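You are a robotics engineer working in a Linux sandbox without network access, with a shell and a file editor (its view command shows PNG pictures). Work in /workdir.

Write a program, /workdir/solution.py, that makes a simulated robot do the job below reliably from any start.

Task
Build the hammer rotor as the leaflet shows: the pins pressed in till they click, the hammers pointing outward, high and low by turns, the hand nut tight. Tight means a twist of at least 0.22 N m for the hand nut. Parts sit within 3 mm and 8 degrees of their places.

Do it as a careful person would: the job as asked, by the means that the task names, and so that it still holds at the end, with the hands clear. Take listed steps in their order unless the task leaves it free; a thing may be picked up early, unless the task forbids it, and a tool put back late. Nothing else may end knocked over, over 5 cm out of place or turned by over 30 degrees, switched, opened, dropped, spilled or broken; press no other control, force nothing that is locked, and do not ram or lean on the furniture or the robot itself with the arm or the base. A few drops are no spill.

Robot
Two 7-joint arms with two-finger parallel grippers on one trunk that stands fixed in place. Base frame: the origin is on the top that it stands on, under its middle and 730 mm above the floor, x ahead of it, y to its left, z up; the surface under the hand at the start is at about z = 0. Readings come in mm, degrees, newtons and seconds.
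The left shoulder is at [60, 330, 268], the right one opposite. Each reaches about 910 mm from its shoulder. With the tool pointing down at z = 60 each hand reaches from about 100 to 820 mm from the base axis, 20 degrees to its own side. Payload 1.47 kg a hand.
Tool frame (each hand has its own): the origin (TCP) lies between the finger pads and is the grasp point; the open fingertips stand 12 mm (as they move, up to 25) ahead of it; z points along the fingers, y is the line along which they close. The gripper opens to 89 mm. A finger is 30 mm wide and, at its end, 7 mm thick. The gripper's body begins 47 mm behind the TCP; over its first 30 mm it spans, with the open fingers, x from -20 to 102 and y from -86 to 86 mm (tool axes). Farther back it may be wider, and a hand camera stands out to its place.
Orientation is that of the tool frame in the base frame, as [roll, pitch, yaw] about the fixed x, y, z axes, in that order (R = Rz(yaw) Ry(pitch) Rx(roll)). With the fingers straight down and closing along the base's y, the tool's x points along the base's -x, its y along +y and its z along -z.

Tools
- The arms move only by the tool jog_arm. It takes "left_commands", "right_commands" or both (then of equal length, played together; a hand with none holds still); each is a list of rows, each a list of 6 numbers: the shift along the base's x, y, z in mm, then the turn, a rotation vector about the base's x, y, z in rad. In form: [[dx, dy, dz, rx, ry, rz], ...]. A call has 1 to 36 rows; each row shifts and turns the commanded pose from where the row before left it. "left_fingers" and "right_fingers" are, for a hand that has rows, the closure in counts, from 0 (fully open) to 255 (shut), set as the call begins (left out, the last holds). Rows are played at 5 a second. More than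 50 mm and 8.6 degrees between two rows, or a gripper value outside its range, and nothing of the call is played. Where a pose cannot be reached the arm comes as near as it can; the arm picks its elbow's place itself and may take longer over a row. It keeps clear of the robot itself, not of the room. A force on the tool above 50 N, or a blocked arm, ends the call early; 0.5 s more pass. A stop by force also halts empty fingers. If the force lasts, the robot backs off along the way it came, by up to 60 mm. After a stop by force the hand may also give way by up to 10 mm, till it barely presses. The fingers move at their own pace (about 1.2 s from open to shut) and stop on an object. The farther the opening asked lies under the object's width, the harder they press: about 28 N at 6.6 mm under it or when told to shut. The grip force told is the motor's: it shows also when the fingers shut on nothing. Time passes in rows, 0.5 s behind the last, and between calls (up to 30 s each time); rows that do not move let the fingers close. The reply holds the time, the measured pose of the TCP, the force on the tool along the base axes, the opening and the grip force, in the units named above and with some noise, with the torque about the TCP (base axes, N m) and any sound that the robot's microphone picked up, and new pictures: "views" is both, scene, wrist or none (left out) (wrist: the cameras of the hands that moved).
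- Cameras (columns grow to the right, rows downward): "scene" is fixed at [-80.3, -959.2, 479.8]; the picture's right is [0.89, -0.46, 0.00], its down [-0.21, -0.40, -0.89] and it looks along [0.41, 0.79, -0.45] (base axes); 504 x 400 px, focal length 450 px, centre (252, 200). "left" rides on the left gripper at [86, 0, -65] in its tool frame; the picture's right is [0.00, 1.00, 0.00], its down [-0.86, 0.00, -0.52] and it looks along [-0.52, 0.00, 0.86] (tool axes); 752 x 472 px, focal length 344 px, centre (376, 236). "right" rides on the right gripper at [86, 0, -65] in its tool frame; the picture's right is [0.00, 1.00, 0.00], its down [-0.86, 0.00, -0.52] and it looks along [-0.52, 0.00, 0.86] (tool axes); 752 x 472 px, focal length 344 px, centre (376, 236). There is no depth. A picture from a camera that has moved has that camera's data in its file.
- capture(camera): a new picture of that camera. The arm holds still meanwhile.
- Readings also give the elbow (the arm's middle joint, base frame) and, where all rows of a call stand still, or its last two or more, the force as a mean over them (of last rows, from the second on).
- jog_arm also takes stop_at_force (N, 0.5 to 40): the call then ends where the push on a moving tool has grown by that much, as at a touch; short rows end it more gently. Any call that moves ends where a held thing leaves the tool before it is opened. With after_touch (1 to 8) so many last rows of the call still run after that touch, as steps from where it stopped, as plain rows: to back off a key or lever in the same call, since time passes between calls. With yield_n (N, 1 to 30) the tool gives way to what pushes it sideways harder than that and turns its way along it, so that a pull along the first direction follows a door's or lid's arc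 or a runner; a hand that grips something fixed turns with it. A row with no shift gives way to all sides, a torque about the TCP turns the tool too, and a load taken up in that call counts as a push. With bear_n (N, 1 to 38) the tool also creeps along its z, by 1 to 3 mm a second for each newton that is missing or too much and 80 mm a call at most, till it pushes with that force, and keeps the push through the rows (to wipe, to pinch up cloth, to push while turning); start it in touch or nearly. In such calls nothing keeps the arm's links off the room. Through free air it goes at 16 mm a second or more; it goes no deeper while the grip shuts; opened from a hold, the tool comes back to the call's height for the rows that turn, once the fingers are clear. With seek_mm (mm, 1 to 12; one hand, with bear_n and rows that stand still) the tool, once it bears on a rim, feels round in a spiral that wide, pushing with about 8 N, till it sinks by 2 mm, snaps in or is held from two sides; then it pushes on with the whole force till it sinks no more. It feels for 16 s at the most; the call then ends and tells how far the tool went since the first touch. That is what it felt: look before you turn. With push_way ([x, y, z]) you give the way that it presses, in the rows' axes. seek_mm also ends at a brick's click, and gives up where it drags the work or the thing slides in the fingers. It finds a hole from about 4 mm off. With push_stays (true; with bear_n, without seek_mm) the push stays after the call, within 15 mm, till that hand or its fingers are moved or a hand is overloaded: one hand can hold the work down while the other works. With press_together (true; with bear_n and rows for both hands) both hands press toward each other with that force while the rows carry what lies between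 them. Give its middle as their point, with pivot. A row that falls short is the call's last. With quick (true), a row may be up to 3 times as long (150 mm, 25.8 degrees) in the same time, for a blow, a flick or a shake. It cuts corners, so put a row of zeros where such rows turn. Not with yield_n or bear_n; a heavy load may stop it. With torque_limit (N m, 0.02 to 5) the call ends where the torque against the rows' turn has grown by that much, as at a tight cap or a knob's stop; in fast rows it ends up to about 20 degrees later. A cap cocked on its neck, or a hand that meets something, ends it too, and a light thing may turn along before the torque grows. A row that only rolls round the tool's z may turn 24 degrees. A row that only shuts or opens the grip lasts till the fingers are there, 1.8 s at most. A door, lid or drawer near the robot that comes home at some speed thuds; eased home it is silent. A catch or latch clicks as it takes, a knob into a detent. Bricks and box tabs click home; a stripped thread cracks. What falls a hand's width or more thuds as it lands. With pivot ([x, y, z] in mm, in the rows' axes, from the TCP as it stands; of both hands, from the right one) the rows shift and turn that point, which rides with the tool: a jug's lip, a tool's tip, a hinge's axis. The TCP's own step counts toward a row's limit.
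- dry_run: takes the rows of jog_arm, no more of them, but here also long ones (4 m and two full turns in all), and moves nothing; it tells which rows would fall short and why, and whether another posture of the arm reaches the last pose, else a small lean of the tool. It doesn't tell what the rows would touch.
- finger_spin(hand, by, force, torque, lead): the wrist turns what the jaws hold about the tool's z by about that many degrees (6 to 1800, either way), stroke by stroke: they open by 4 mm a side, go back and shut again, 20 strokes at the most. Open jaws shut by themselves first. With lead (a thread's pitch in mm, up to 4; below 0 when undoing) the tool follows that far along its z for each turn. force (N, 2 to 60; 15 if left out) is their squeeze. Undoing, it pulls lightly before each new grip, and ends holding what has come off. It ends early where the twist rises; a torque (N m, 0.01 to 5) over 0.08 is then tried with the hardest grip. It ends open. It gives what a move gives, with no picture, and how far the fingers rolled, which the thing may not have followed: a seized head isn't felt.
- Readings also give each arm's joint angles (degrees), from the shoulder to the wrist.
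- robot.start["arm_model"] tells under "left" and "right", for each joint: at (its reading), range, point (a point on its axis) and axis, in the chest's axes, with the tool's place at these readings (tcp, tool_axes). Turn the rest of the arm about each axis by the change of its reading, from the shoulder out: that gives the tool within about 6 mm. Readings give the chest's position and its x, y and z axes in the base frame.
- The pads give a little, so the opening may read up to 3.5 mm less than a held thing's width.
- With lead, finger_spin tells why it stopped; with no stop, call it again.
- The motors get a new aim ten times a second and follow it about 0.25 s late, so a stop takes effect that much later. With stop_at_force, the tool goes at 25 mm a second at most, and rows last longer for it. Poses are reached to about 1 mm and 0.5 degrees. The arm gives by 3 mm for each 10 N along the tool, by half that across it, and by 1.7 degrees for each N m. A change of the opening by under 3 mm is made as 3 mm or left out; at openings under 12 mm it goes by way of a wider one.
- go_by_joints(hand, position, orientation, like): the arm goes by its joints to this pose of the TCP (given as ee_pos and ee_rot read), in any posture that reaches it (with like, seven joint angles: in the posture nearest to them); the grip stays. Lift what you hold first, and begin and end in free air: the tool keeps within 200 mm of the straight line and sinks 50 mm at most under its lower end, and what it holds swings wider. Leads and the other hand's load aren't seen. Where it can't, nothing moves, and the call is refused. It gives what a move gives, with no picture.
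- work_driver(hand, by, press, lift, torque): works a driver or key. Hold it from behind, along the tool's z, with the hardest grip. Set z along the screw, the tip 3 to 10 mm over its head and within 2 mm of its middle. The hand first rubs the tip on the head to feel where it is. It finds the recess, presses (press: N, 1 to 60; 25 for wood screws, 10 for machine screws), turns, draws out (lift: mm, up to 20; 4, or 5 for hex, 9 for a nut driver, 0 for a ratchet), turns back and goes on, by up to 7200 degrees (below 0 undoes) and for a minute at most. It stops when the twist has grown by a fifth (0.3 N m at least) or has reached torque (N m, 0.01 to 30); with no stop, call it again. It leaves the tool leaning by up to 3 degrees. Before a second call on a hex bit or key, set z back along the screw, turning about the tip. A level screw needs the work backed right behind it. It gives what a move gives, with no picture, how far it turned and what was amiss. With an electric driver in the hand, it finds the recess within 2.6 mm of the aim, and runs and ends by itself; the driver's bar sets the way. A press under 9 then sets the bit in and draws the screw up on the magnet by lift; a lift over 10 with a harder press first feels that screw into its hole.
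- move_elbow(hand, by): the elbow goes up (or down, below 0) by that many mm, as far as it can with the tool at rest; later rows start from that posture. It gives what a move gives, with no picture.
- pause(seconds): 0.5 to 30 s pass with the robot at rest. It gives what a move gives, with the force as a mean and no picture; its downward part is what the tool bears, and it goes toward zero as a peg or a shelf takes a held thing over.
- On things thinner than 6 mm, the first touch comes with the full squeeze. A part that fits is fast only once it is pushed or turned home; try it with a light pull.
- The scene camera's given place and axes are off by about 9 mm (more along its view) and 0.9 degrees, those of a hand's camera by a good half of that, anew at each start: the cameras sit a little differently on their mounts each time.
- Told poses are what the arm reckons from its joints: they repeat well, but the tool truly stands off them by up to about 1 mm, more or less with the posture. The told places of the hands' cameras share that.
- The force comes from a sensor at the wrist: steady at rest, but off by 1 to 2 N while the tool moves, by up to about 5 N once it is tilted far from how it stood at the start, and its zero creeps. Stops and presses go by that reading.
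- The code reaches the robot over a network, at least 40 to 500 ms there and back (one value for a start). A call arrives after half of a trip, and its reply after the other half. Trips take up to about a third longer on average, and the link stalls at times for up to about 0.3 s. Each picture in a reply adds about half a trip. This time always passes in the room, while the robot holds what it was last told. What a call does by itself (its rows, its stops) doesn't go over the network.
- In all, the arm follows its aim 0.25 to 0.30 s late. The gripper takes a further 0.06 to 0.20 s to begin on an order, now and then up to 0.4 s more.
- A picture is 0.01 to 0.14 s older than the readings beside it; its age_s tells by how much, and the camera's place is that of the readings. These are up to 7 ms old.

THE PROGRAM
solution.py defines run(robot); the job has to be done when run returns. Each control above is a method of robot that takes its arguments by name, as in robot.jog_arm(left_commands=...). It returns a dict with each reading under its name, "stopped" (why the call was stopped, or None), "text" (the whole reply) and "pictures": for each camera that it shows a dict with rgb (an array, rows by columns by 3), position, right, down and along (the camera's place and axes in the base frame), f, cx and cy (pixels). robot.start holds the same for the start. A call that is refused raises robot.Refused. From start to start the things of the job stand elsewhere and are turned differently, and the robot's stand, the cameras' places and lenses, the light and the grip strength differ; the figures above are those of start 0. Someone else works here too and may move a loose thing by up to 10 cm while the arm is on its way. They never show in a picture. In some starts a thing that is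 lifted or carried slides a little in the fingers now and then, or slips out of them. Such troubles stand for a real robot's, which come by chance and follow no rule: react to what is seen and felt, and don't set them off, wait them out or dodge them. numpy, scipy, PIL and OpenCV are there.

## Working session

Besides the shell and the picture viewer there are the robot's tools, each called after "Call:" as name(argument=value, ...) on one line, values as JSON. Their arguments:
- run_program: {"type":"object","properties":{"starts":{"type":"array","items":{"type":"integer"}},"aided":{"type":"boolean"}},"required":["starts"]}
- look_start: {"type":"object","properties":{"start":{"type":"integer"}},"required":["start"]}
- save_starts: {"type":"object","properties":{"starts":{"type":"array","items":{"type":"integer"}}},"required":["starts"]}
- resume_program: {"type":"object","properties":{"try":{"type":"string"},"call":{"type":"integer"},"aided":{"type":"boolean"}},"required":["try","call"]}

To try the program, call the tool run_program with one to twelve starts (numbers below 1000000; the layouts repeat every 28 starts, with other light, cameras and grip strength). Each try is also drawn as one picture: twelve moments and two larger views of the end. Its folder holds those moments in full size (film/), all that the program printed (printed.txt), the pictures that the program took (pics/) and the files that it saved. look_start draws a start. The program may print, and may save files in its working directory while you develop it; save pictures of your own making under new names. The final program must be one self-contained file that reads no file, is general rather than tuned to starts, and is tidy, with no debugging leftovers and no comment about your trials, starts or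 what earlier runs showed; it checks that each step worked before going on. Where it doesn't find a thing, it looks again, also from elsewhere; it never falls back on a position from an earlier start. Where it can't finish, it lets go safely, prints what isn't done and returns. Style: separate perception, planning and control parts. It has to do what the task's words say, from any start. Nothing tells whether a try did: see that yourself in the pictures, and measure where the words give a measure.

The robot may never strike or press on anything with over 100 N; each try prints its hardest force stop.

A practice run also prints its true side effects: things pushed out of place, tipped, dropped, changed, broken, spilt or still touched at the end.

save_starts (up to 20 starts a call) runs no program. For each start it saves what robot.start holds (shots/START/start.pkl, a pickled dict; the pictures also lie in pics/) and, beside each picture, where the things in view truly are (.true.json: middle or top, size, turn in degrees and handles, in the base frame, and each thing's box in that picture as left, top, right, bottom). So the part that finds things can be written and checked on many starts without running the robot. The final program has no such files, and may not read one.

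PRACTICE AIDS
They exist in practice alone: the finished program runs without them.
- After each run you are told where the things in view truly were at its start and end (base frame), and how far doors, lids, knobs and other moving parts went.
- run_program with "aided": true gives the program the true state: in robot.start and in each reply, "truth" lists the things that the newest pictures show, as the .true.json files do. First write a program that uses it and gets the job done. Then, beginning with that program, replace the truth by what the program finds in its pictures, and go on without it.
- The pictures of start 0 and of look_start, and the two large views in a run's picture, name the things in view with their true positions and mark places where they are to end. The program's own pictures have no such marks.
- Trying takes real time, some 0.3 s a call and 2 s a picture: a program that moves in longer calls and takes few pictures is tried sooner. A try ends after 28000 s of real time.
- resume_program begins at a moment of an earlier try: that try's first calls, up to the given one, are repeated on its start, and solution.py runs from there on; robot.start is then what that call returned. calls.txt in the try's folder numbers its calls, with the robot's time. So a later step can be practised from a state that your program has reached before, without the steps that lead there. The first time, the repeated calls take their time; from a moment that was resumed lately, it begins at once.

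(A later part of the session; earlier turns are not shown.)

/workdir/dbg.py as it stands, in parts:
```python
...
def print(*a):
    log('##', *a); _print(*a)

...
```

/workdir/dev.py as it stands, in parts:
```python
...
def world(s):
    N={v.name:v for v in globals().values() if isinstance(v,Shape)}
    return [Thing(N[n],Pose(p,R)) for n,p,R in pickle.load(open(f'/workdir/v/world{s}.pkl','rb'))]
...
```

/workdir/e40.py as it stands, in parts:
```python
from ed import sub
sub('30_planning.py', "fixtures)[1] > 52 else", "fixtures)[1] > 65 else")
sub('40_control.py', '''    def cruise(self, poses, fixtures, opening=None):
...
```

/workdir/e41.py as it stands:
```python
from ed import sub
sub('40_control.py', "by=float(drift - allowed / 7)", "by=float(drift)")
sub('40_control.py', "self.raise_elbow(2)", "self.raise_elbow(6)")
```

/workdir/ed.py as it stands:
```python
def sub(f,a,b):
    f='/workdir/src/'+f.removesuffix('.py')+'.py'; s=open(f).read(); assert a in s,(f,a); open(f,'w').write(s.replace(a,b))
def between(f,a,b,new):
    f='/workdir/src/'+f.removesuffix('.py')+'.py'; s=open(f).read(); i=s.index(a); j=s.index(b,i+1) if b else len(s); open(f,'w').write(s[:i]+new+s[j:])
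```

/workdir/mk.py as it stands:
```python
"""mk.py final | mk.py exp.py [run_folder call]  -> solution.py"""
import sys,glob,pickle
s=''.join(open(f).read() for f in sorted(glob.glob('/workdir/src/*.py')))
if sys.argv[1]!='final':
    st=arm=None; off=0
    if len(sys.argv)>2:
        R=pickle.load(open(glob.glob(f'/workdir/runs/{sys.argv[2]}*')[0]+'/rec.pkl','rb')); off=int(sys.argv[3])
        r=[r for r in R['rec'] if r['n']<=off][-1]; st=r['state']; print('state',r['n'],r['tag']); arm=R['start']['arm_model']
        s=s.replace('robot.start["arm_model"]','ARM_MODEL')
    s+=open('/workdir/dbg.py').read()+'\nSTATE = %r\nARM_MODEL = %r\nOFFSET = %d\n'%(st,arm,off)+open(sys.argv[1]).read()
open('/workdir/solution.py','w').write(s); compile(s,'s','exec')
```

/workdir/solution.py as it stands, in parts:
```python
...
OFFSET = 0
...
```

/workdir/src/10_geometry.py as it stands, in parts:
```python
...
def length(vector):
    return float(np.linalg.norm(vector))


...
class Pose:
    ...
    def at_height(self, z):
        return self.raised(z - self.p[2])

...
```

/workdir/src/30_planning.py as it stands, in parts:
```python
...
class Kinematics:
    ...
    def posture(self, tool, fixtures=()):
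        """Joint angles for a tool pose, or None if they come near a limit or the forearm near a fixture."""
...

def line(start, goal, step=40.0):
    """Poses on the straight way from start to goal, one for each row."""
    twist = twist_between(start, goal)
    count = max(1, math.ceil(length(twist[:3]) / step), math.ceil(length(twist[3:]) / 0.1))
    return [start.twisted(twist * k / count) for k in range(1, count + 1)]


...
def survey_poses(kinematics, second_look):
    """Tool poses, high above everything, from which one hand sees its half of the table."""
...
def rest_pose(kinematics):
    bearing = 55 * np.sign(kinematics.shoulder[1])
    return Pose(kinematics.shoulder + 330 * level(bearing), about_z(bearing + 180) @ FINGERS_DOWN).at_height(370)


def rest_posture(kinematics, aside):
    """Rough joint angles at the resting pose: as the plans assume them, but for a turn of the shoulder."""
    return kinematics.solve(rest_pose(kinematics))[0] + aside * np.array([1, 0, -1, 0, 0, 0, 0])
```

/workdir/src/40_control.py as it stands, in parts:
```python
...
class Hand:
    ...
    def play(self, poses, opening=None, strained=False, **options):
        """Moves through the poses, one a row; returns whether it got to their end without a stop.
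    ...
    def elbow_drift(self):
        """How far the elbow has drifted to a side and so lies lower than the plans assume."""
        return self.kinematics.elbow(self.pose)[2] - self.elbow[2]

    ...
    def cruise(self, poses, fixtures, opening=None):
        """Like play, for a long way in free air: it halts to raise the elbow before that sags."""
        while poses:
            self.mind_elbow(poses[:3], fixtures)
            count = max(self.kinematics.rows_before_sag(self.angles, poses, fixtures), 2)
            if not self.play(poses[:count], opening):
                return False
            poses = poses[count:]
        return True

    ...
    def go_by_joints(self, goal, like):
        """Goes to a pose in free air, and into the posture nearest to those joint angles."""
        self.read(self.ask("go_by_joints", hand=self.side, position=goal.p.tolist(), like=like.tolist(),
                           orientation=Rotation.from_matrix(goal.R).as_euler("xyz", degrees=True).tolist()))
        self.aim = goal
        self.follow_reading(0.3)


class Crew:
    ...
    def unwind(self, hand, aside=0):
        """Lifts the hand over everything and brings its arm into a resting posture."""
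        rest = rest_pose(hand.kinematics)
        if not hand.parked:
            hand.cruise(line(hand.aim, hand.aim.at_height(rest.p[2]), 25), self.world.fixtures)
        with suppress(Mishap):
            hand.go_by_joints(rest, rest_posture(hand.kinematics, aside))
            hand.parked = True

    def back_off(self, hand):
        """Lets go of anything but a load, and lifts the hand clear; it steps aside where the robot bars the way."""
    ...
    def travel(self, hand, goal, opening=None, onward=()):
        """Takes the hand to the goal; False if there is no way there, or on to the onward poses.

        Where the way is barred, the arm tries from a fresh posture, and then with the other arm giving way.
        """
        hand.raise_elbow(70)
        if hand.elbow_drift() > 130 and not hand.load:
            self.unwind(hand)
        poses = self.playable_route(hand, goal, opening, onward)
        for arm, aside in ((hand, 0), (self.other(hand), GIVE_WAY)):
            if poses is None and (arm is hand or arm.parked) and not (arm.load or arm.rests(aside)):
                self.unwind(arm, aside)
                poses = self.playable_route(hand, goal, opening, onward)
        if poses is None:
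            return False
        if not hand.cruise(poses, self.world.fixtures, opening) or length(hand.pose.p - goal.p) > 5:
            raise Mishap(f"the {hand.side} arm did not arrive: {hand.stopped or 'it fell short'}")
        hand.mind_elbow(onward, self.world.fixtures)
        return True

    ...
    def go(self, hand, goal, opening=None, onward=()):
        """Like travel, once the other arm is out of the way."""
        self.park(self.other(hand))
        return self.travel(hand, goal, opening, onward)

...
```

```bash
cd /workdir; cat > e42.py <<'E'
from ed import sub
sub('40_control.py', '''        """Like play, for a long way in free air: it halts to raise the elbow before that sags."""
''', '''        """Goes a long way in free air, with halts to raise the elbow before it sags; returns whether it arrived."""
''')
sub('40_control.py', '''            if not self.play(poses[:count], opening):
                return False
            poses = poses[count:]
''', '''            leg, poses = line(self.aim, poses[0], 48, 0.148) + poses[1:count], poses[count:]
            if not self.play(leg, opening) or length(self.pose.p - leg[-1].p) > 5:
                return False
''')
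sub('30_planning.py', "def line(start, goal, step=40.0):", "def line(start, goal, step=40.0, turn_step=0.1):")
sub('30_planning.py', "math.ceil(length(twist[3:]) / 0.1))", "math.ceil(length(twist[3:]) / turn_step))")
sub('40_control.py', '''        if not hand.cruise(poses, self.world.fixtures, opening) or length(hand.pose.p - goal.p) > 5:
''', '''        if not hand.cruise(poses, self.world.fixtures, opening):
''')
sub('40_control.py', '''        if hand.elbow_drift() > 130 and not hand.load:
''', '''        if (hand.elbow_drift() > 70 or abs(hand.angles[0]) > 160) and not hand.load:
''')
sub('40_control.py', '''        """Lifts the hand over everything and brings its arm into a resting posture."""
        rest = rest_pose(hand.kinematics)
        if not hand.parked:
            hand.cruise(line(hand.aim, hand.aim.at_height(rest.p[2]), 25), self.world.fixtures)
        with suppress(Mishap):
            hand.go_by_joints(rest, rest_posture(hand.kinematics, aside))
            hand.parked = True
''', '''        """Brings the arm into a resting posture, if its hand can first be lifted over everything."""
        rest = rest_pose(hand.kinematics)
        self.back_off(hand)
        if hand.parked or hand.cruise(line(hand.aim, hand.aim.at_height(rest.p[2]), 25), self.world.fixtures):
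            with suppress(Mishap):
                hand.go_by_joints(rest, rest_posture(hand.kinematics, aside))
                hand.parked = True
''')
E
PYTHONPATH=. python3 e42.py; python3 mk.py final; python3 lint.py; sed -n '/def elbow_drift/,/def look_from/p' src/40_control.py; cat > p16.py <<'E'
def main(job):
    R, L = job.hands
    if OFFSET == 404:
        job.crew.unwind(R); print(R.pose.p, R.angles, R.parked)
    else:
        for pose in itertools.islice(survey_poses(L.kinematics, False), 3):
            print(job.crew.go(L, pose, 0), L.angles, L.elbow)
E
python3 mk.py p16.py 062_start403 404
```

```text
undefined set()
unused []
long [] blank3 0 lines 2731
    def elbow_drift(self):
        """How far the elbow has drifted to a side and so lies lower than the plans assume."""
        return self.kinematics.elbow(self.pose)[2] - self.elbow[2]

    def raise_elbow(self, allowed):
        if (drift := self.elbow_drift()) > allowed:
            with suppress(Mishap):
                self.read(self.ask("move_elbow", hand=self.side, by=float(drift)))

    def mind_elbow(self, poses, fixtures):
        """Raises the elbow if it would sag on the way through the poses."""
        if self.kinematics.rows_before_sag(self.angles, poses, fixtures) < len(poses):
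            self.raise_elbow(6)

    def cruise(self, poses, fixtures, opening=None):
        """Goes a long way in free air, with halts to raise the elbow before it sags; returns whether it arrived."""
        while poses:
            self.mind_elbow(poses[:3], fixtures)
            count = max(self.kinematics.rows_before_sag(self.angles, poses, fixtures), 2)
            leg, poses = line(self.aim, poses[0], 48, 0.148) + poses[1:count], poses[count:]
            if not self.play(leg, opening) or length(self.pose.p - leg[-1].p) > 5:
                return False
        return True

    def rests(self, aside):
        """Whether the arm is parked with its shoulder turned about so far aside."""
        return self.parked and abs(self.angles[0] - rest_posture(self.kinematics, aside)[0]) < 15

    def go_by_joints(self, goal, like):
        """Goes to a pose in free air, and into the posture nearest to those joint angles."""
        self.read(self.ask("go_by_joints", hand=self.side, position=goal.p.tolist(), like=like.tolist(),
                           orientation=Rotation.from_matrix(goal.R).as_euler("xyz", degrees=True).tolist()))
        self.aim = goal
        self.follow_reading(0.3)


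class Crew:
    """Both hands. One works at a time, on planned routes, while the other rests out of its way."""

    def __init__(self, robot):
        self.hands = [Hand(robot, side) for side in ("right", "left")]
        self.world = World([hand.kinematics.shoulder for hand in self.hands])

    def nearest_first(self, point):
        return sorted(self.hands, key=lambda hand: hand.kinematics.radius(point) + 80 * hand.parked)

    def other(self, hand):
        return next(other for other in self.hands if other is not hand)

    def unwind(self, hand, aside=0):
        """Brings the arm into a resting posture, if its hand can first be lifted over everything."""
        rest = rest_pose(hand.kinematics)
        self.back_off(hand)
        if hand.parked or hand.cruise(line(hand.aim, hand.aim.at_height(rest.p[2]), 25), self.world.fixtures):
            with suppress(Mishap):
                hand.go_by_joints(rest, rest_posture(hand.kinematics, aside))
                hand.parked = True

    def back_off(self, hand):
        """Lets go of anything but a load, and lifts the hand clear; it steps aside where the robot bars the way."""
        if hand.grips and not hand.load:
            hand.set_opening(hand.opening + 10)
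        height = overhead(hand_shape(hand.opening, hand.load), hand.pose)
        away = level(heading(min((hand.pose.p - thing.pose.p for thing in self.world.body), key=length)))
        for _ in range(3):
            touched = hand.pose.p[2] < height and hand.feel_to(hand.aim.at_height(height), 15, 25)
            if touched or hand.pose.p[2] > height - 5:
                return
            hand.feel_to(hand.aim.shifted(12 * away), 6)

    def playable_route(self, hand, goal, opening, onward):
        shape = hand_shape(hand.opening if opening is None else opening, hand.load)
        ways = routes(self.world, hand.kinematics, hand.aim, goal, shape)
        return next((poses for poses in ways if hand.can_play(poses, onward)), None)

    def travel(self, hand, goal, opening=None, onward=()):
        """Takes the hand to the goal; False if there is no way there, or on to the onward poses.

        Where the way is barred, the arm tries from a fresh posture, and then with the other arm giving way.
        """
        hand.raise_elbow(70)
        if (hand.elbow_drift() > 70 or abs(hand.angles[0]) > 160) and not hand.load:
            self.unwind(hand)
        poses = self.playable_route(hand, goal, opening, onward)
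        for arm, aside in ((hand, 0), (self.other(hand), GIVE_WAY)):
            if poses is None and (arm is hand or arm.parked) and not (arm.load or arm.rests(aside)):
                self.unwind(arm, aside)
                poses = self.playable_route(hand, goal, opening, onward)
        if poses is None:
            return False
        if not hand.cruise(poses, self.world.fixtures, opening):
            raise Mishap(f"the {hand.side} arm did not arrive: {hand.stopped or 'it fell short'}")
        hand.mind_elbow(onward, self.world.fixtures)
        return True

    def park(self, hand):
        if not hand.parked and not self.travel(hand, rest_pose(hand.kinematics)):
            raise Mishap(f"the {hand.side} arm has no way to its resting place")
        hand.parked = True

    def go(self, hand, goal, opening=None, onward=()):
        """Like travel, once the other arm is out of the way."""
        self.park(self.other(hand))
        return self.travel(hand, goal, opening, onward)

    def look_from(self, hand, poses):
state 404 set down
```

Call:
resume_program(try="062_start403", call=404)

```text
start 403: the program ran to its end; ended at 807 s after 6 calls; force stops 0; side effects: none; picture: runs/063_start403/film.png
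truly, at the start (base frame, mm): rotor hub middle [340.0, -94.0, 53.0], turned -13.0 degrees; short spacer middle [69.0, 81.0, 5.0], turned -77.0 degrees; mill hammer middle [256.0, -384.0, 19.0], turned 8.0 degrees; long spacer middle [320.0, 241.0, 23.0], turned 143.0 degrees; long spacer middle [402.0, 281.0, 10.0], turned 175.0 degrees; mill hammer middle [265.0, -439.0, 19.0], turned 6.0 degrees; short spacer middle [233.0, 115.0, 13.0], turned 33.0 degrees; short spacer middle [289.0, 156.0, 13.0], turned 82.0 degrees; mill hammer middle [273.0, -495.0, 19.0], turned 7.0 degrees; long spacer middle [519.0, 27.0, 23.0], turned 70.0 degrees; long spacer middle [482.0, 209.0, 23.0], turned 102.0 degrees; mill hammer middle [281.0, -550.0, 19.0], turned 10.0 degrees; short spacer middle [184.0, 89.0, 5.0], turned -161.0 degrees; rotor disc middle [385.0, -343.0, 20.0], turned -52.0 degrees; rotor washer middle [388.0, -520.0, 17.0], turned -82.0 degrees; hammer pin middle [450.0, 220.0, 43.0], turned -86.0 degrees
truly, at the end (base frame, mm): rotor hub middle [340.0, -94.0, 53.0], turned -13.0 degrees; short spacer middle [69.0, 81.0, 5.0], turned -77.0 degrees; mill hammer middle [281.0, -81.0, 30.0], turned 168.0 degrees; long spacer middle [297.0, -84.0, 54.0], turned -9.0 degrees; long spacer middle [361.0, 110.0, 23.0], turned 153.0 degrees; mill hammer middle [398.0, -107.0, 31.0], turned -12.0 degrees; short spacer middle [299.0, -84.0, 23.0], turned -105.0 degrees; short spacer middle [289.0, 156.0, 13.0], turned 82.0 degrees; mill hammer middle [352.0, -35.0, 51.0], turned 79.0 degrees; long spacer middle [349.0, -53.0, 33.0], turned -167.0 degrees; long spacer middle [331.0, -135.0, 33.0], turned 49.0 degrees; mill hammer middle [327.0, -153.0, 50.0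], turned 79.0 degrees; short spacer middle [380.0, -103.0, 23.0], turned -129.0 degrees; rotor disc middle [385.0, -343.0, 20.0], turned -52.0 degrees; rotor washer middle [388.0, -520.0, 17.0], turned -82.0 degrees; hammer pin middle [381.0, -103.0, 41.0], turned -104.0 degrees
[ 248.7 -600.3  370.2] [-56.  -28.    0.6 120.    0.4  88.   -0.4] True
```

```bash
cd /workdir && cp -r src src_bak16 && python3 mk.py final && python3 lint.py && cp solution.py solution_064.txt && wc solution.py && head -50 solution.py
```

```text
undefined set()
unused []
long [] blank3 0 lines 2731
  2731  16570 137007 solution.py
"""Builds the hammer rotor of the leaflet with two arms.

Order of work: pins, lower spacers, hammers, upper spacers, disc, washer, hand nut.
The file has five parts: geometry, perception, planning, control and the job itself.
Lengths are in mm, forces in N and angles in degrees, rotation vectors in rad.
"""
import itertools
import math
from contextlib import suppress
from dataclasses import dataclass, replace
from functools import cache, cached_property
from typing import NamedTuple

import cv2
import numpy as np
from scipy.spatial.transform import Rotation

# ======================================================================================
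# Geometry: frames, solids and the shapes of the things
# ======================================================================================

UP = np.array([0.0, 0.0, 1.0])
FINGERS_DOWN = np.diag([-1.0, 1.0, -1.0])


def turn(rotvec):
    """Rotation matrix of a rotation vector."""
    return cv2.Rodrigues(np.asarray(rotvec, float).reshape(3, 1))[0]


def rotvec_of(matrix):
    return Rotation.from_matrix(matrix).as_rotvec()


def about_x(angle):
    return turn([math.radians(angle), 0, 0])


def about_y(angle):
    return turn([0, math.radians(angle), 0])


def about_z(angle):
    return turn([0, 0, math.radians(angle)])


def length(vector):
    return float(np.linalg.norm(vector))
```

Call:
run_program(starts=[405,406,407,408,409,410,411,412,413,414,415,416])

```text
start 405: the program ran to its end; ended at 963 s after 490 calls; force stops 0; side effects: none; picture: runs/064_start405/film.png
truly, at the start (base frame, mm): rotor hub middle [444.0, -95.0, 53.0], turned 149.0 degrees; mill hammer middle [289.0, -267.0, 19.0], turned -13.0 degrees; long spacer middle [398.0, 331.0, 23.0], turned 99.0 degrees; long spacer middle [401.0, 154.0, 23.0], turned 112.0 degrees; mill hammer middle [276.0, -322.0, 19.0], turned -16.0 degrees; short spacer middle [298.0, 117.0, 10.0], turned -5.0 degrees; mill hammer middle [264.0, -377.0, 19.0], turned -14.0 degrees; long spacer middle [509.0, 258.0, 23.0], turned -170.0 degrees; long spacer middle [386.0, 264.0, 23.0], turned 42.0 degrees; mill hammer middle [252.0, -431.0, 19.0], turned -11.0 degrees; rotor disc middle [441.0, -322.0, 20.0], turned 4.0 degrees; rotor washer middle [362.0, -442.0, 17.0], turned -103.0 degrees; hammer pin middle [450.0, 334.0, 43.0], turned -90.0 degrees; hammer pin middle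 [450.0, 278.0, 43.0], turned -90.0 degrees; hammer pin middle [450.0, 222.0, 43.0], turned -90.0 degrees; hammer pin middle [450.0, 166.0, 43.0], turned -90.0 degrees
truly, at the end (base frame, mm): rotor hub middle [444.0, -95.0, 53.0], turned 148.0 degrees; short spacer middle [479.0, -117.0, 23.0], turned 168.0 degrees; mill hammer middle [393.0, -64.0, 32.0], turned -32.0 degrees; long spacer middle [479.0, -118.0, 51.0], turned 65.0 degrees; long spacer middle [466.0, -60.0, 33.0], turned 107.0 degrees; mill hammer middle [494.0, -128.0, 32.0], turned 145.0 degrees; short spacer middle [421.0, -131.0, 61.0], turned -163.0 degrees; short spacer middle [408.0, -74.0, 23.0], turned 61.0 degrees; mill hammer middle [476.0, -45.0, 52.0], turned 57.0 degrees; long spacer middle [421.0, -131.0, 33.0], turned 89.0 degrees; long spacer middle [408.0, -73.0, 51.0], turned -136.0 degrees; mill hammer middle [412.0, -147.0, 52.0], turned 59.0 degrees; rotor disc middle [443.0, -96.0, 79.0], turned 58.0 degrees; rotor washer middle [443.0, -96.0, 93.0], turned -48.0 degrees; hammer pin middle [479.0, -118.0, 41.0], turned -144.0 degrees; hammer pin middle [408.0, -73.0, 41.0], turned 117.0 degrees
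The hand nut withstood 0.49 N m.
The rotor is built.

start 406: the program ran to its end; ended at 1521 s after 661 calls; force stops 0; side effects: none; picture: runs/064_start406/film.png
truly, at the start (base frame, mm): rotor hub middle [440.0, -74.0, 53.0], turned 45.0 degrees; short spacer middle [236.0, 296.0, 13.0], turned -78.0 degrees; mill hammer middle [271.0, -267.0, 19.0], turned 1.0 degrees; long spacer middle [343.0, 203.0, 23.0], turned 45.0 degrees; long spacer middle [545.0, 143.0, 10.0], turned -89.0 degrees; mill hammer middle [272.0, -323.0, 19.0], turned -2.0 degrees; short spacer middle [208.0, 251.0, 10.0], turned 70.0 degrees; short spacer middle [126.0, 140.0, 5.0], turned 165.0 degrees; mill hammer middle [273.0, -379.0, 19.0], turned -1.0 degrees; long spacer middle [378.0, 402.0, 10.0], turned -4.0 degrees; long spacer middle [402.0, 168.0, 23.0], turned -144.0 degrees; mill hammer middle [274.0, -435.0, 19.0], turned 3.0 degrees; short spacer middle [306.0, 376.0, 10.0], turned -115.0 degrees; rotor disc middle [438.0, -257.0, 20.0], turned 130.0 degrees; rotor washer middle [384.0, -419.0, 17.0], turned -89.0 degrees; hammer pin middle [450.0, 334.0, 43.0], turned -90.0 degrees
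truly, at the end (base frame, mm): rotor hub middle [440.0, -74.0, 53.0], turned 45.0 degrees; short spacer middle [470.0, -104.0, 23.0], turned -169.0 degrees; mill hammer middle [398.0, -32.0, 32.0], turned -43.0 degrees; long spacer middle [411.0, -104.0, 33.0], turned -53.0 degrees; long spacer middle [411.0, -44.0, 51.0], turned 4.0 degrees; mill hammer middle [483.0, -116.0, 32.0], turned 135.0 degrees; short spacer middle [411.0, -104.0, 61.0], turned 110.0 degrees; mill hammer middle [483.0, -32.0, 52.0], turned 45.0 degrees; long spacer middle [470.0, -104.0, 51.0], turned -19.0 degrees; mill hammer middle [398.0, -117.0, 52.0], turned 45.0 degrees; rotor disc middle [441.0, -74.0, 79.0], turned 135.0 degrees; rotor washer middle [441.0, -74.0, 93.0], turned -50.0 degrees; hammer pin middle [411.0, -104.0, 41.0], turned 167.0 degrees; hammer pin middle [410.0, -44.0, 41.0], turned 102.0 degrees; hand nut middle [440.0, -74.0, 103.0], turned 131.0 degrees
pin 2: the pin did not come up in the fingers
hand nut: the right arm did not arrive: stopped in row 1 (right hand): the held thing left the tool; the commanded pose is now the measured one
The hand nut withstood 0.31 N m.
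The rotor is built.

start 407: the program ran to its end; ended at 1033 s after 478 calls; force stops 0; side effects: none; picture: runs/064_start407/film.png
truly, at the start (base frame, mm): rotor hub middle [378.0, -171.0, 53.0], turned -38.0 degrees; short spacer middle [225.0, 256.0, 13.0], turned -8.0 degrees; mill hammer middle [283.0, -333.0, 19.0], turned -8.0 degrees; long spacer middle [496.0, 233.0, 23.0], turned -26.0 degrees; long spacer middle [538.0, 67.0, 10.0], turned -91.0 degrees; mill hammer middle [275.0, -388.0, 19.0], turned -11.0 degrees; short spacer middle [180.0, 122.0, 5.0], turned 15.0 degrees; short spacer middle [283.0, 257.0, 13.0], turned 93.0 degrees; mill hammer middle [267.0, -444.0, 19.0], turned -10.0 degrees; long spacer middle [360.0, 214.0, 23.0], turned 165.0 degrees; long spacer middle [326.0, 257.0, 23.0], turned -137.0 degrees; mill hammer middle [259.0, -499.0, 19.0], turned -6.0 degrees; short spacer middle [118.0, 186.0, 5.0], turned -94.0 degrees; rotor disc middle [437.0, -339.0, 20.0], turned 25.0 degrees; rotor washer middle [370.0, -501.0, 17.0], turned -98.0 degrees; hammer pin middle [450.0, 234.0, 43.0], turned -90.0 degrees
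truly, at the end (base frame, mm): rotor hub middle [378.0, -170.0, 53.0], turned -38.0 degrees; short spacer middle [352.0, -203.0, 61.0], turned -171.0 degrees; mill hammer middle [332.0, -133.0, 32.0], turned -39.0 degrees; long spacer middle [353.0, -203.0, 33.0], turned -129.0 degrees; long spacer middle [411.0, -197.0, 51.0], turned 142.0 degrees; mill hammer middle [426.0, -207.0, 32.0], turned 142.0 degrees; short spacer middle [411.0, -196.0, 23.0], turned 39.0 degrees; mill hammer middle [417.0, -124.0, 52.0], turned 48.0 degrees; long spacer middle [346.0, -144.0, 51.0], turned 44.0 degrees; mill hammer middle [342.0, -218.0, 52.0], turned 54.0 degrees; rotor disc middle [379.0, -170.0, 79.0], turned 51.0 degrees; rotor washer middle [378.0, -170.0, 93.0], turned -48.0 degrees; hand nut middle [378.0, -170.0, 103.0], turned -32.0 degrees; hammer board middle [360.0, -429.0, 8.0], turned -98.0 degrees
The hand nut withstood 0.31 N m.
The rotor is built.

start 408: the program ran to its end; ended at 1408 s after 716 calls; force stops 0; side effects: none; picture: runs/064_start408/film.png
truly, at the start (base frame, mm): rotor hub middle [350.0, -272.0, 53.0], turned -104.0 degrees; mill hammer middle [237.0, -489.0, 19.0], turned 0.0 degrees; long spacer middle [346.0, -67.0, 23.0], turned -84.0 degrees; long spacer middle [351.0, 168.0, 23.0], turned -66.0 degrees; mill hammer middle [237.0, -545.0, 19.0], turned -3.0 degrees; short spacer middle [299.0, 101.0, 13.0], turned -115.0 degrees; mill hammer middle [237.0, -601.0, 19.0], turned -2.0 degrees; long spacer middle [541.0, 151.0, 10.0], turned 87.0 degrees; long spacer middle [505.0, 24.0, 23.0], turned 48.0 degrees; mill hammer middle [237.0, -657.0, 19.0], turned 2.0 degrees; rotor disc middle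 [362.0, -534.0, 20.0], turned 58.0 degrees; rotor washer middle [347.0, -643.0, 17.0], turned -90.0 degrees; hammer pin middle [450.0, 134.0, 43.0], turned -90.0 degrees; hammer pin middle [450.0, 78.0, 43.0], turned -90.0 degrees; hammer pin middle [450.0, 22.0, 43.0], turned -90.0 degrees; hammer pin middle [450.0, -34.0, 43.0], turned -90.0 degrees
truly, at the end (base frame, mm): rotor hub middle [350.0, -272.0, 53.0], turned -108.0 degrees; short spacer middle [389.0, -285.0, 23.0], turned -165.0 degrees; mill hammer middle [293.0, -254.0, 32.0], turned -18.0 degrees; long spacer middle [363.0, -232.0, 33.0], turned -69.0 degrees; mill hammer middle [407.0, -291.0, 32.0], turned -20.0 degrees; short spacer middle [310.0, -259.0, 23.0], turned 82.0 degrees; mill hammer middle [369.0, -215.0, 52.0], turned 72.0 degrees; long spacer middle [390.0, -285.0, 51.0], turned 75.0 degrees; mill hammer middle [332.0, -330.0, 52.0], turned 72.0 degrees; short spacer middle [337.0, -312.0, 61.0], turned 30.0 degrees; rotor disc middle [350.0, -272.0, 79.0], turned 72.0 degrees; rotor washer middle [350.0, -273.0, 93.0], turned -18.0 degrees; hammer pin middle [337.0, -312.0, 41.0], turned 129.0 degrees; hammer pin middle [390.0, -285.0, 41.0], turned -101.0 degrees; hand nut middle [350.0, -272.0, 103.0], turned 16.0 degrees; hammer board middle [327.0, -573.0, 8.0], turned -90.0 degrees
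pin 2: the right arm did not arrive: stopped in row 13 (right hand): the held thing left the tool; the commanded pose is now the measured one
upper spacer 2: the right arm did not arrive: stopped in row 9 (right hand): the held thing left the tool; the commanded pose is now the measured one
The hand nut withstood 0.34 N m.
The rotor is built.

start 409: the program ran to its end; ended at 1001 s after 503 calls; force stops 0; side effects: none; picture: runs/064_start409/film.png
truly, at the start (base frame, mm): rotor hub middle [419.0, -51.0, 53.0], turned -7.0 degrees; short spacer middle [206.0, 153.0, 13.0], turned 100.0 degrees; mill hammer middle [260.0, -233.0, 19.0], turned -2.0 degrees; long spacer middle [448.0, 123.0, 23.0], turned 47.0 degrees; long spacer middle [361.0, 203.0, 23.0], turned 65.0 degrees; mill hammer middle [258.0, -289.0, 19.0], turned -5.0 degrees; short spacer middle [259.0, 192.0, 13.0], turned -60.0 degrees; short spacer middle [208.0, 207.0, 13.0], turned -166.0 degrees; mill hammer middle [256.0, -345.0, 19.0], turned -4.0 degrees; long spacer middle [364.0, 338.0, 23.0], turned -25.0 degrees; long spacer middle [472.0, 191.0, 23.0], turned -14.0 degrees; mill hammer middle [254.0, -401.0, 19.0], turned 0.0 degrees; short spacer middle [210.0, 281.0, 13.0], turned 168.0 degrees; rotor disc middle [434.0, -220.0, 20.0], turned -29.0 degrees; rotor washer middle [364.0, -391.0, 17.0], turned -92.0 degrees; hammer pin middle [415.0, 305.0, 43.0], turned -90.0 degrees
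truly, at the end (base frame, mm): rotor hub middle [419.0, -51.0, 53.0], turned -10.0 degrees; short spacer middle [459.0, -58.0, 23.0], turned 119.0 degrees; mill hammer middle [360.0, -41.0, 32.0], turned -10.0 degrees; long spacer middle [426.0, -10.0, 33.0], turned 137.0 degrees; long spacer middle [377.0, -43.0, 51.0], turned -89.0 degrees; mill hammer middle [477.0, -61.0, 32.0], turned -9.0 degrees; short spacer middle [378.0, -44.0, 23.0], turned 165.0 degrees; mill hammer middle [429.0, 9.0, 52.0], turned 80.0 degrees; long spacer middle [460.0, -58.0, 51.0], turned -57.0 degrees; long spacer middle [411.0, -92.0, 33.0], turned -66.0 degrees; mill hammer middle [409.0, -111.0, 52.0], turned -99.0 degrees; short spacer middle [411.0, -93.0, 61.0], turned -35.0 degrees; rotor disc middle [418.0, -51.0, 79.0], turned -10.0 degrees; rotor washer middle [419.0, -51.0, 93.0], turned -57.0 degrees; hammer pin middle [460.0, -58.0, 42.0], turned -136.0 degrees; hammer pin middle [411.0, -92.0, 41.0], turned -161.0 degrees
The hand nut withstood 0.49 N m.
The rotor is built.

start 410: the program ran to its end; ended at 1044 s after 496 calls; force stops 0; side effects: none; picture: runs/064_start410/film.png
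truly, at the start (base frame, mm): rotor hub middle [448.0, -25.0, 53.0], turned 123.0 degrees; short spacer middle [307.0, 125.0, 10.0], turned -178.0 degrees; mill hammer middle [252.0, -270.0, 19.0], turned 1.0 degrees; long spacer middle [494.0, 105.0, 10.0], turned -180.0 degrees; long spacer middle [345.0, 205.0, 23.0], turned -24.0 degrees; mill hammer middle [254.0, -326.0, 19.0], turned -1.0 degrees; short spacer middle [287.0, 434.0, 5.0], turned 95.0 degrees; short spacer middle [209.0, 319.0, 10.0], turned 23.0 degrees; mill hammer middle [255.0, -382.0, 19.0], turned 0.0 degrees; long spacer middle [426.0, 111.0, 10.0], turned 2.0 degrees; long spacer middle [494.0, 320.0, 23.0], turned -61.0 degrees; mill hammer middle [257.0, -438.0, 19.0], turned 3.0 degrees; short spacer middle [225.0, 161.0, 13.0], turned -54.0 degrees; rotor disc middle [440.0, -250.0, 20.0], turned -108.0 degrees; rotor washer middle [366.0, -421.0, 17.0], turned -89.0 degrees; hammer pin middle [450.0, 334.0, 43.0], turned -90.0 degrees
truly, at the end (base frame, mm): rotor hub middle [448.0, -25.0, 53.0], turned 123.0 degrees; short spacer middle [484.0, -2.0, 61.0], turned -142.0 degrees; mill hammer middle [417.0, 26.0, 32.0], turned 119.0 degrees; long spacer middle [425.0, 11.0, 51.0], turned -58.0 degrees; long spacer middle [483.0, -2.0, 33.0], turned 14.0 degrees; mill hammer middle [480.0, -75.0, 32.0], turned -57.0 degrees; short spacer middle [471.0, -60.0, 23.0], turned 29.0 degrees; short spacer middle [412.0, -47.0, 61.0], turned 40.0 degrees; mill hammer middle [499.0, 8.0, 52.0], turned 33.0 degrees; long spacer middle [471.0, -60.0, 51.0], turned 57.0 degrees; long spacer middle [413.0, -48.0, 33.0], turned 167.0 degrees; mill hammer middle [398.0, -58.0, 52.0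], turned 35.0 degrees; rotor disc middle [448.0, -24.0, 79.0], turned -58.0 degrees; rotor washer middle [448.0, -24.0, 93.0], turned -36.0 degrees; hammer pin middle [471.0, -60.0, 42.0], turned -152.0 degrees; hammer pin middle [413.0, -47.0, 41.0], turned 151.0 degrees
The hand nut withstood 0.32 N m.
The rotor is built.

start 411: the program ran to its end; ended at 1200 s after 563 calls; force stops 0; side effects: none; picture: runs/064_start411/film.png
truly, at the start (base frame, mm): rotor hub middle [410.0, -100.0, 53.0], turned -107.0 degrees; short spacer middle [253.0, 327.0, 13.0], turned -86.0 degrees; mill hammer middle [230.0, -272.0, 19.0], turned 1.0 degrees; long spacer middle [460.0, 104.0, 10.0], turned 2.0 degrees; long spacer middle [489.0, 216.0, 10.0], turned -85.0 degrees; mill hammer middle [232.0, -328.0, 19.0], turned -2.0 degrees; short spacer middle [172.0, 284.0, 13.0], turned 62.0 degrees; mill hammer middle [233.0, -384.0, 19.0], turned 0.0 degrees; long spacer middle [451.0, 397.0, 10.0], turned 2.0 degrees; long spacer middle [438.0, 288.0, 23.0], turned 168.0 degrees; mill hammer middle [234.0, -440.0, 19.0], turned 3.0 degrees; rotor disc middle [407.0, -265.0, 20.0], turned 35.0 degrees; rotor washer middle [344.0, -423.0, 17.0], turned -89.0 degrees; hammer pin middle [400.0, 334.0, 43.0], turned -90.0 degrees; hammer pin middle [400.0, 278.0, 43.0], turned -90.0 degrees; hammer pin middle [400.0, 222.0, 43.0], turned -90.0 degrees
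truly, at the end (base frame, mm): rotor hub middle [410.0, -101.0, 53.0], turned -108.0 degrees; short spacer middle [450.0, -114.0, 23.0], turned -157.0 degrees; mill hammer middle [354.0, -82.0, 32.0], turned 159.0 degrees; long spacer middle [398.0, -141.0, 33.0], turned -101.0 degrees; long spacer middle [370.0, -89.0, 51.0], turned -3.0 degrees; mill hammer middle [467.0, -121.0, 32.0], turned -21.0 degrees; short spacer middle [370.0, -88.0, 23.0], turned -154.0 degrees; short spacer middle [398.0, -142.0, 61.0], turned -148.0 degrees; mill hammer middle [429.0, -44.0, 52.0], turned 72.0 degrees; long spacer middle [451.0, -114.0, 51.0], turned 77.0 degrees; long spacer middle [423.0, -61.0, 33.0], turned -125.0 degrees; mill hammer middle [393.0, -159.0, 52.0], turned -105.0 degrees; rotor disc middle [410.0, -102.0, 79.0], turned -17.0 degrees; rotor washer middle [411.0, -101.0, 93.0], turned -78.0 degrees; hammer pin middle [450.0, -114.0, 41.0], turned -147.0 degrees; hammer pin middle [397.0, -141.0, 42.0], turned -171.0 degrees
The hand nut withstood 0.31 N m.
The rotor is built.

start 412: the program ran to its end; ended at 1131 s after 596 calls; force stops 0; side effects: none; picture: runs/064_start412/film.png
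truly, at the start (base frame, mm): rotor hub middle [360.0, -93.0, 53.0], turned -102.0 degrees; short spacer middle [228.0, 313.0, 13.0], turned 105.0 degrees; mill hammer middle [233.0, -301.0, 19.0], turned 5.0 degrees; long spacer middle [545.0, 92.0, 10.0], turned -96.0 degrees; long spacer middle [381.0, 163.0, 23.0], turned 83.0 degrees; mill hammer middle [238.0, -356.0, 19.0], turned 2.0 degrees; short spacer middle [224.0, 235.0, 13.0], turned 124.0 degrees; mill hammer middle [243.0, -412.0, 19.0], turned 4.0 degrees; long spacer middle [507.0, 247.0, 23.0], turned -179.0 degrees; long spacer middle [382.0, 259.0, 23.0], turned -79.0 degrees; mill hammer middle [248.0, -468.0, 19.0], turned 7.0 degrees; short spacer middle [173.0, 75.0, 5.0], turned -128.0 degrees; rotor disc middle [414.0, -276.0, 20.0], turned -64.0 degrees; rotor washer middle [356.0, -444.0, 17.0], turned -85.0 degrees; hammer pin middle [450.0, 284.0, 43.0], turned -90.0 degrees; hammer pin middle [450.0, 228.0, 43.0], turned -90.0 degrees
truly, at the end (base frame, mm): rotor hub middle [360.0, -93.0, 53.0], turned -103.0 degrees; mill hammer middle [302.0, -79.0, 32.0], turned 165.0 degrees; long spacer middle [401.0, -103.0, 51.0], turned -90.0 degrees; long spacer middle [370.0, -53.0, 33.0], turned 175.0 degrees; mill hammer middle [418.0, -107.0, 32.0], turned -13.0 degrees; short spacer middle [351.0, -134.0, 61.0], turned 161.0 degrees; short spacer middle [401.0, -103.0, 23.0], turned 50.0 degrees; mill hammer middle [373.0, -35.0, 52.0], turned 79.0 degrees; long spacer middle [319.0, -84.0, 51.0], turned -3.0 degrees; long spacer middle [350.0, -134.0, 33.0], turned -159.0 degrees; mill hammer middle [347.0, -152.0, 52.0], turned 79.0 degrees; short spacer middle [320.0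, -83.0, 23.0], turned 124.0 degrees; rotor disc middle [361.0, -93.0, 79.0], turned -13.0 degrees; rotor washer middle [359.0, -93.0, 93.0], turned -32.0 degrees; hammer pin middle [401.0, -103.0, 41.0], turned -103.0 degrees; hammer pin middle [350.0, -134.0, 41.0], turned -166.0 degrees
upper spacer 2: the fingers closed to 0 mm instead of 20 mm
The hand nut withstood 0.37 N m.
The rotor is built.

start 413: the program ran to its end; ended at 1424 s after 645 calls; force stops 0; side effects: none; picture: runs/064_start413/film.png
truly, at the start (base frame, mm): rotor hub middle [437.0, 174.0, 53.0], turned 99.0 degrees; mill hammer middle [279.0, -85.0, 19.0], turned 4.0 degrees; long spacer middle [396.0, 334.0, 23.0], turned -60.0 degrees; long spacer middle [329.0, 343.0, 23.0], turned -60.0 degrees; mill hammer middle [283.0, -141.0, 19.0], turned 1.0 degrees; short spacer middle [233.0, 341.0, 13.0], turned 126.0 degrees; mill hammer middle [287.0, -197.0, 19.0], turned 3.0 degrees; long spacer middle [495.0, 377.0, 23.0], turned 124.0 degrees; long spacer middle [315.0, 561.0, 23.0], turned -8.0 degrees; mill hammer middle [291.0, -252.0, 19.0], turned 6.0 degrees; rotor disc middle [454.0, -27.0, 19.0], turned -132.0 degrees; rotor washer middle [400.0, -231.0, 17.0], turned -86.0 degrees; hammer pin middle [450.0, 534.0, 43.0], turned -90.0 degrees; hammer pin middle [450.0, 478.0, 43.0], turned -90.0 degrees; hammer pin middle [450.0, 422.0, 43.0], turned -90.0 degrees; hammer pin middle [450.0, 366.0, 43.0], turned -90.0 degrees
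truly, at the end (base frame, mm): rotor hub middle [438.0, 174.0, 53.0], turned 98.0 degrees; mill hammer middle [430.0, 233.0, 32.0], turned -82.0 degrees; long spacer middle [480.0, 180.0, 33.0], turned -61.0 degrees; long spacer middle [397.0, 168.0, 33.0], turned 150.0 degrees; mill hammer middle [447.0, 115.0, 32.0], turned -81.0 degrees; mill hammer middle [498.0, 182.0, 52.0], turned 7.0 degrees; long spacer middle [432.0, 216.0, 51.0], turned -166.0 degrees; long spacer middle [444.0, 133.0, 51.0], turned -110.0 degrees; mill hammer middle [378.0, 165.0, 52.0], turned 9.0 degrees; rotor disc middle [439.0, 174.0, 79.0], turned -82.0 degrees; rotor washer middle [438.0, 174.0, 93.0], turned -52.0 degrees; hammer pin middle [396.0, 168.0, 41.0], turned 100.0 degrees; hammer pin middle [432.0, 216.0, 41.0], turned -23.0 degrees; hammer pin middle [479.0, 180.0, 41.0], turned -110.0 degrees; hand nut middle [438.0, 174.0, 103.0], turned 166.0 degrees; sample jar middle [82.0, -810.0, 165.0], turned 179.0 degrees
rotor disc: the left arm did not arrive: stopped in row 1 (left hand): the held thing left the tool; the commanded pose is now the measured one
hand nut: the right arm did not arrive: stopped in row 8 (right hand): the held thing left the tool; the commanded pose is now the measured one
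The hand nut withstood 0.42 N m.
The rotor is built.

start 414: the program ran to its end; ended at 1285 s after 677 calls; force stops 0; side effects: none; picture: runs/064_start414/film.png
truly, at the start (base frame, mm): rotor hub middle [452.0, -28.0, 53.0], turned -120.0 degrees; short spacer middle [245.0, 343.0, 13.0], turned 117.0 degrees; mill hammer middle [232.0, -293.0, 19.0], turned 3.0 degrees; long spacer middle [308.0, 398.0, 10.0], turned 6.0 degrees; long spacer middle [414.0, 152.0, 23.0], turned -72.0 degrees; mill hammer middle [235.0, -349.0, 19.0], turned 0.0 degrees; short spacer middle [203.0, 153.0, 10.0], turned 81.0 degrees; short spacer middle [277.0, 284.0, 13.0], turned -130.0 degrees; mill hammer middle [238.0, -405.0, 19.0], turned 1.0 degrees; long spacer middle [408.0, 346.0, 23.0], turned -145.0 degrees; long spacer middle [365.0, 265.0, 23.0], turned 131.0 degrees; mill hammer middle [240.0, -461.0, 19.0], turned 5.0 degrees; short spacer middle [190.0, 219.0, 5.0], turned 25.0 degrees; rotor disc middle [381.0, -238.0, 19.0], turned 58.0 degrees; rotor washer middle [350.0, -441.0, 17.0], turned -87.0 degrees; hammer pin middle [450.0, 334.0, 43.0], turned -90.0 degrees
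truly, at the end (base frame, mm): rotor hub middle [453.0, -27.0, 53.0], turned -120.0 degrees; mill hammer middle [401.0, 4.0, 32.0], turned 149.0 degrees; long spacer middle [489.0, -48.0, 51.0], turned 22.0 degrees; long spacer middle [474.0, 9.0, 33.0], turned 69.0 degrees; mill hammer middle [504.0, -57.0, 32.0], turned -30.0 degrees; short spacer middle [431.0, -63.0, 61.0], turned -83.0 degrees; short spacer middle [417.0, -6.0, 23.0], turned -134.0 degrees; mill hammer middle [484.0, 25.0, 52.0], turned 57.0 degrees; long spacer middle [417.0, -6.0, 51.0], turned 34.0 degrees; long spacer middle [431.0, -63.0, 33.0], turned 47.0 degrees; mill hammer middle [422.0, -79.0, 52.0], turned 60.0 degrees; short spacer middle [489.0, -48.0, 23.0], turned -26.0 degrees; rotor disc middle [453.0, -27.0, 79.0], turned 59.0 degrees; rotor washer middle [453.0, -27.0, 93.0], turned -34.0 degrees; hammer pin middle [431.0, -63.0, 41.0], turned 175.0 degrees; hammer pin middle [416.0, -6.0, 41.0], turned 115.0 degrees
pin 2: it is not to be seen on its seat
upper spacer 4: the right arm did not arrive: stopped in row 5 (right hand): the held thing left the tool; the commanded pose is now the measured one
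The hand nut withstood 0.42 N m.
The rotor is built.

start 415: the program ran to its end; ended at 1260 s after 676 calls; force stops 0; side effects: none; picture: runs/064_start415/film.png
truly, at the start (base frame, mm): rotor hub middle [392.0, -87.0, 53.0], turned -131.0 degrees; short spacer middle [237.0, 273.0, 13.0], turned 95.0 degrees; mill hammer middle [233.0, -418.0, 19.0], turned 16.0 degrees; long spacer middle [316.0, 222.0, 23.0], turned 135.0 degrees; long spacer middle [320.0, 178.0, 23.0], turned -175.0 degrees; mill hammer middle [248.0, -472.0, 19.0], turned 13.0 degrees; short spacer middle [267.0, 34.0, 10.0], turned -10.0 degrees; short spacer middle [253.0, 208.0, 13.0], turned -7.0 degrees; mill hammer middle [264.0, -525.0, 19.0], turned 15.0 degrees; long spacer middle [395.0, 224.0, 23.0], turned 78.0 degrees; long spacer middle [468.0, 108.0, 23.0], turned -14.0 degrees; mill hammer middle [280.0, -579.0, 19.0], turned 18.0 degrees; short spacer middle [219.0, 110.0, 13.0], turned -121.0 degrees; rotor disc middle [397.0, -324.0, 19.0], turned -47.0 degrees; rotor washer middle [381.0, -535.0, 17.0], turned -74.0 degrees; hammer pin middle [454.0, 227.0, 43.0], turned -98.0 degrees
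truly, at the end (base frame, mm): rotor hub middle [392.0, -87.0, 53.0], turned -131.0 degrees; mill hammer middle [346.0, -48.0, 32.0], turned 141.0 degrees; long spacer middle [424.0, -114.0, 51.0], turned 121.0 degrees; long spacer middle [365.0, -118.0, 33.0], turned 127.0 degrees; mill hammer middle [438.0, -125.0, 32.0], turned -39.0 degrees; short spacer middle [365.0, -118.0, 61.0], turned 144.0 degrees; short spacer middle [423.0, -114.0, 23.0], turned -10.0 degrees; mill hammer middle [430.0, -40.0, 52.0], turned 51.0 degrees; mill hammer middle [353.0, -132.0, 52.0], turned 51.0 degrees; rotor disc middle [392.0, -86.0, 79.0], turned -41.0 degrees; rotor washer middle [393.0, -87.0, 93.0], turned -57.0 degrees; hammer pin middle [424.0, -114.0, 41.0], turned -132.0 degrees; hammer pin middle [365.0, -118.0, 41.0], turned 167.0 degrees; hammer pin middle [360.0, -59.0, 42.0], turned 110.0 degrees; hammer pin middle [419.0, -55.0, 42.0], turned -100.0 degrees; hand nut middle [392.0, -87.0, 103.0], turned -81.0 degrees
upper spacer 3: a short spacer had to be pushed into the open
washer: it does not go onto its seat
The hand nut withstood 0.34 N m.
The rotor is built.

start 416: the program ran to its end; ended at 1069 s after 493 calls; force stops 0; side effects: none; picture: runs/064_start416/film.png
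truly, at the start (base frame, mm): rotor hub middle [355.0, -109.0, 53.0], turned -63.0 degrees; short spacer middle [163.0, 237.0, 5.0], turned 46.0 degrees; mill hammer middle [255.0, -376.0, 19.0], turned 0.0 degrees; long spacer middle [434.0, -1.0, 10.0], turned -177.0 degrees; long spacer middle [542.0, 264.0, 10.0], turned -82.0 degrees; mill hammer middle [256.0, -432.0, 19.0], turned -3.0 degrees; short spacer middle [174.0, 28.0, 5.0], turned -123.0 degrees; short spacer middle [284.0, 172.0, 13.0], turned -7.0 degrees; mill hammer middle [256.0, -488.0, 19.0], turned -1.0 degrees; long spacer middle [322.0, 192.0, 23.0], turned 80.0 degrees; long spacer middle [532.0, 43.0, 10.0], turned 84.0 degrees; mill hammer middle [256.0, -544.0, 19.0], turned 2.0 degrees; short spacer middle [278.0, 87.0, 13.0], turned -173.0 degrees; rotor disc middle [400.0, -414.0, 20.0], turned -90.0 degrees; rotor washer middle [366.0, -529.0, 17.0], turned -90.0 degrees; hammer pin middle [450.0, 234.0, 43.0], turned -90.0 degrees
truly, at the end (base frame, mm): rotor hub middle [356.0, -108.0, 53.0], turned -63.0 degrees; short spacer middle [318.0, -128.0, 61.0], turned -55.0 degrees; mill hammer middle [330.0, -55.0, 32.0], turned 114.0 degrees; long spacer middle [319.0, -127.0, 33.0], turned 161.0 degrees; long spacer middle [376.0, -146.0, 51.0], turned 20.0 degrees; mill hammer middle [384.0, -161.0, 32.0], turned 121.0 degrees; short spacer middle [375.0, -145.0, 23.0], turned -116.0 degrees; short spacer middle [394.0, -89.0, 61.0], turned 59.0 degrees; mill hammer middle [410.0, -81.0, 52.0], turned 27.0 degrees; long spacer middle [393.0, -89.0, 33.0], turned 94.0 degrees; long spacer middle [337.0, -71.0, 51.0], turned 59.0 degrees; mill hammer middle [302.0, -136.0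, 52.0], turned 28.0 degrees; short spacer middle [337.0, -71.0, 23.0], turned 178.0 degrees; rotor disc middle [356.0, -108.0, 79.0], turned -62.0 degrees; rotor washer middle [356.0, -108.0, 93.0], turned -23.0 degrees; hammer pin middle [375.0, -146.0, 41.0], turned -133.0 degrees
The hand nut withstood 0.31 N m.
The rotor is built.
```

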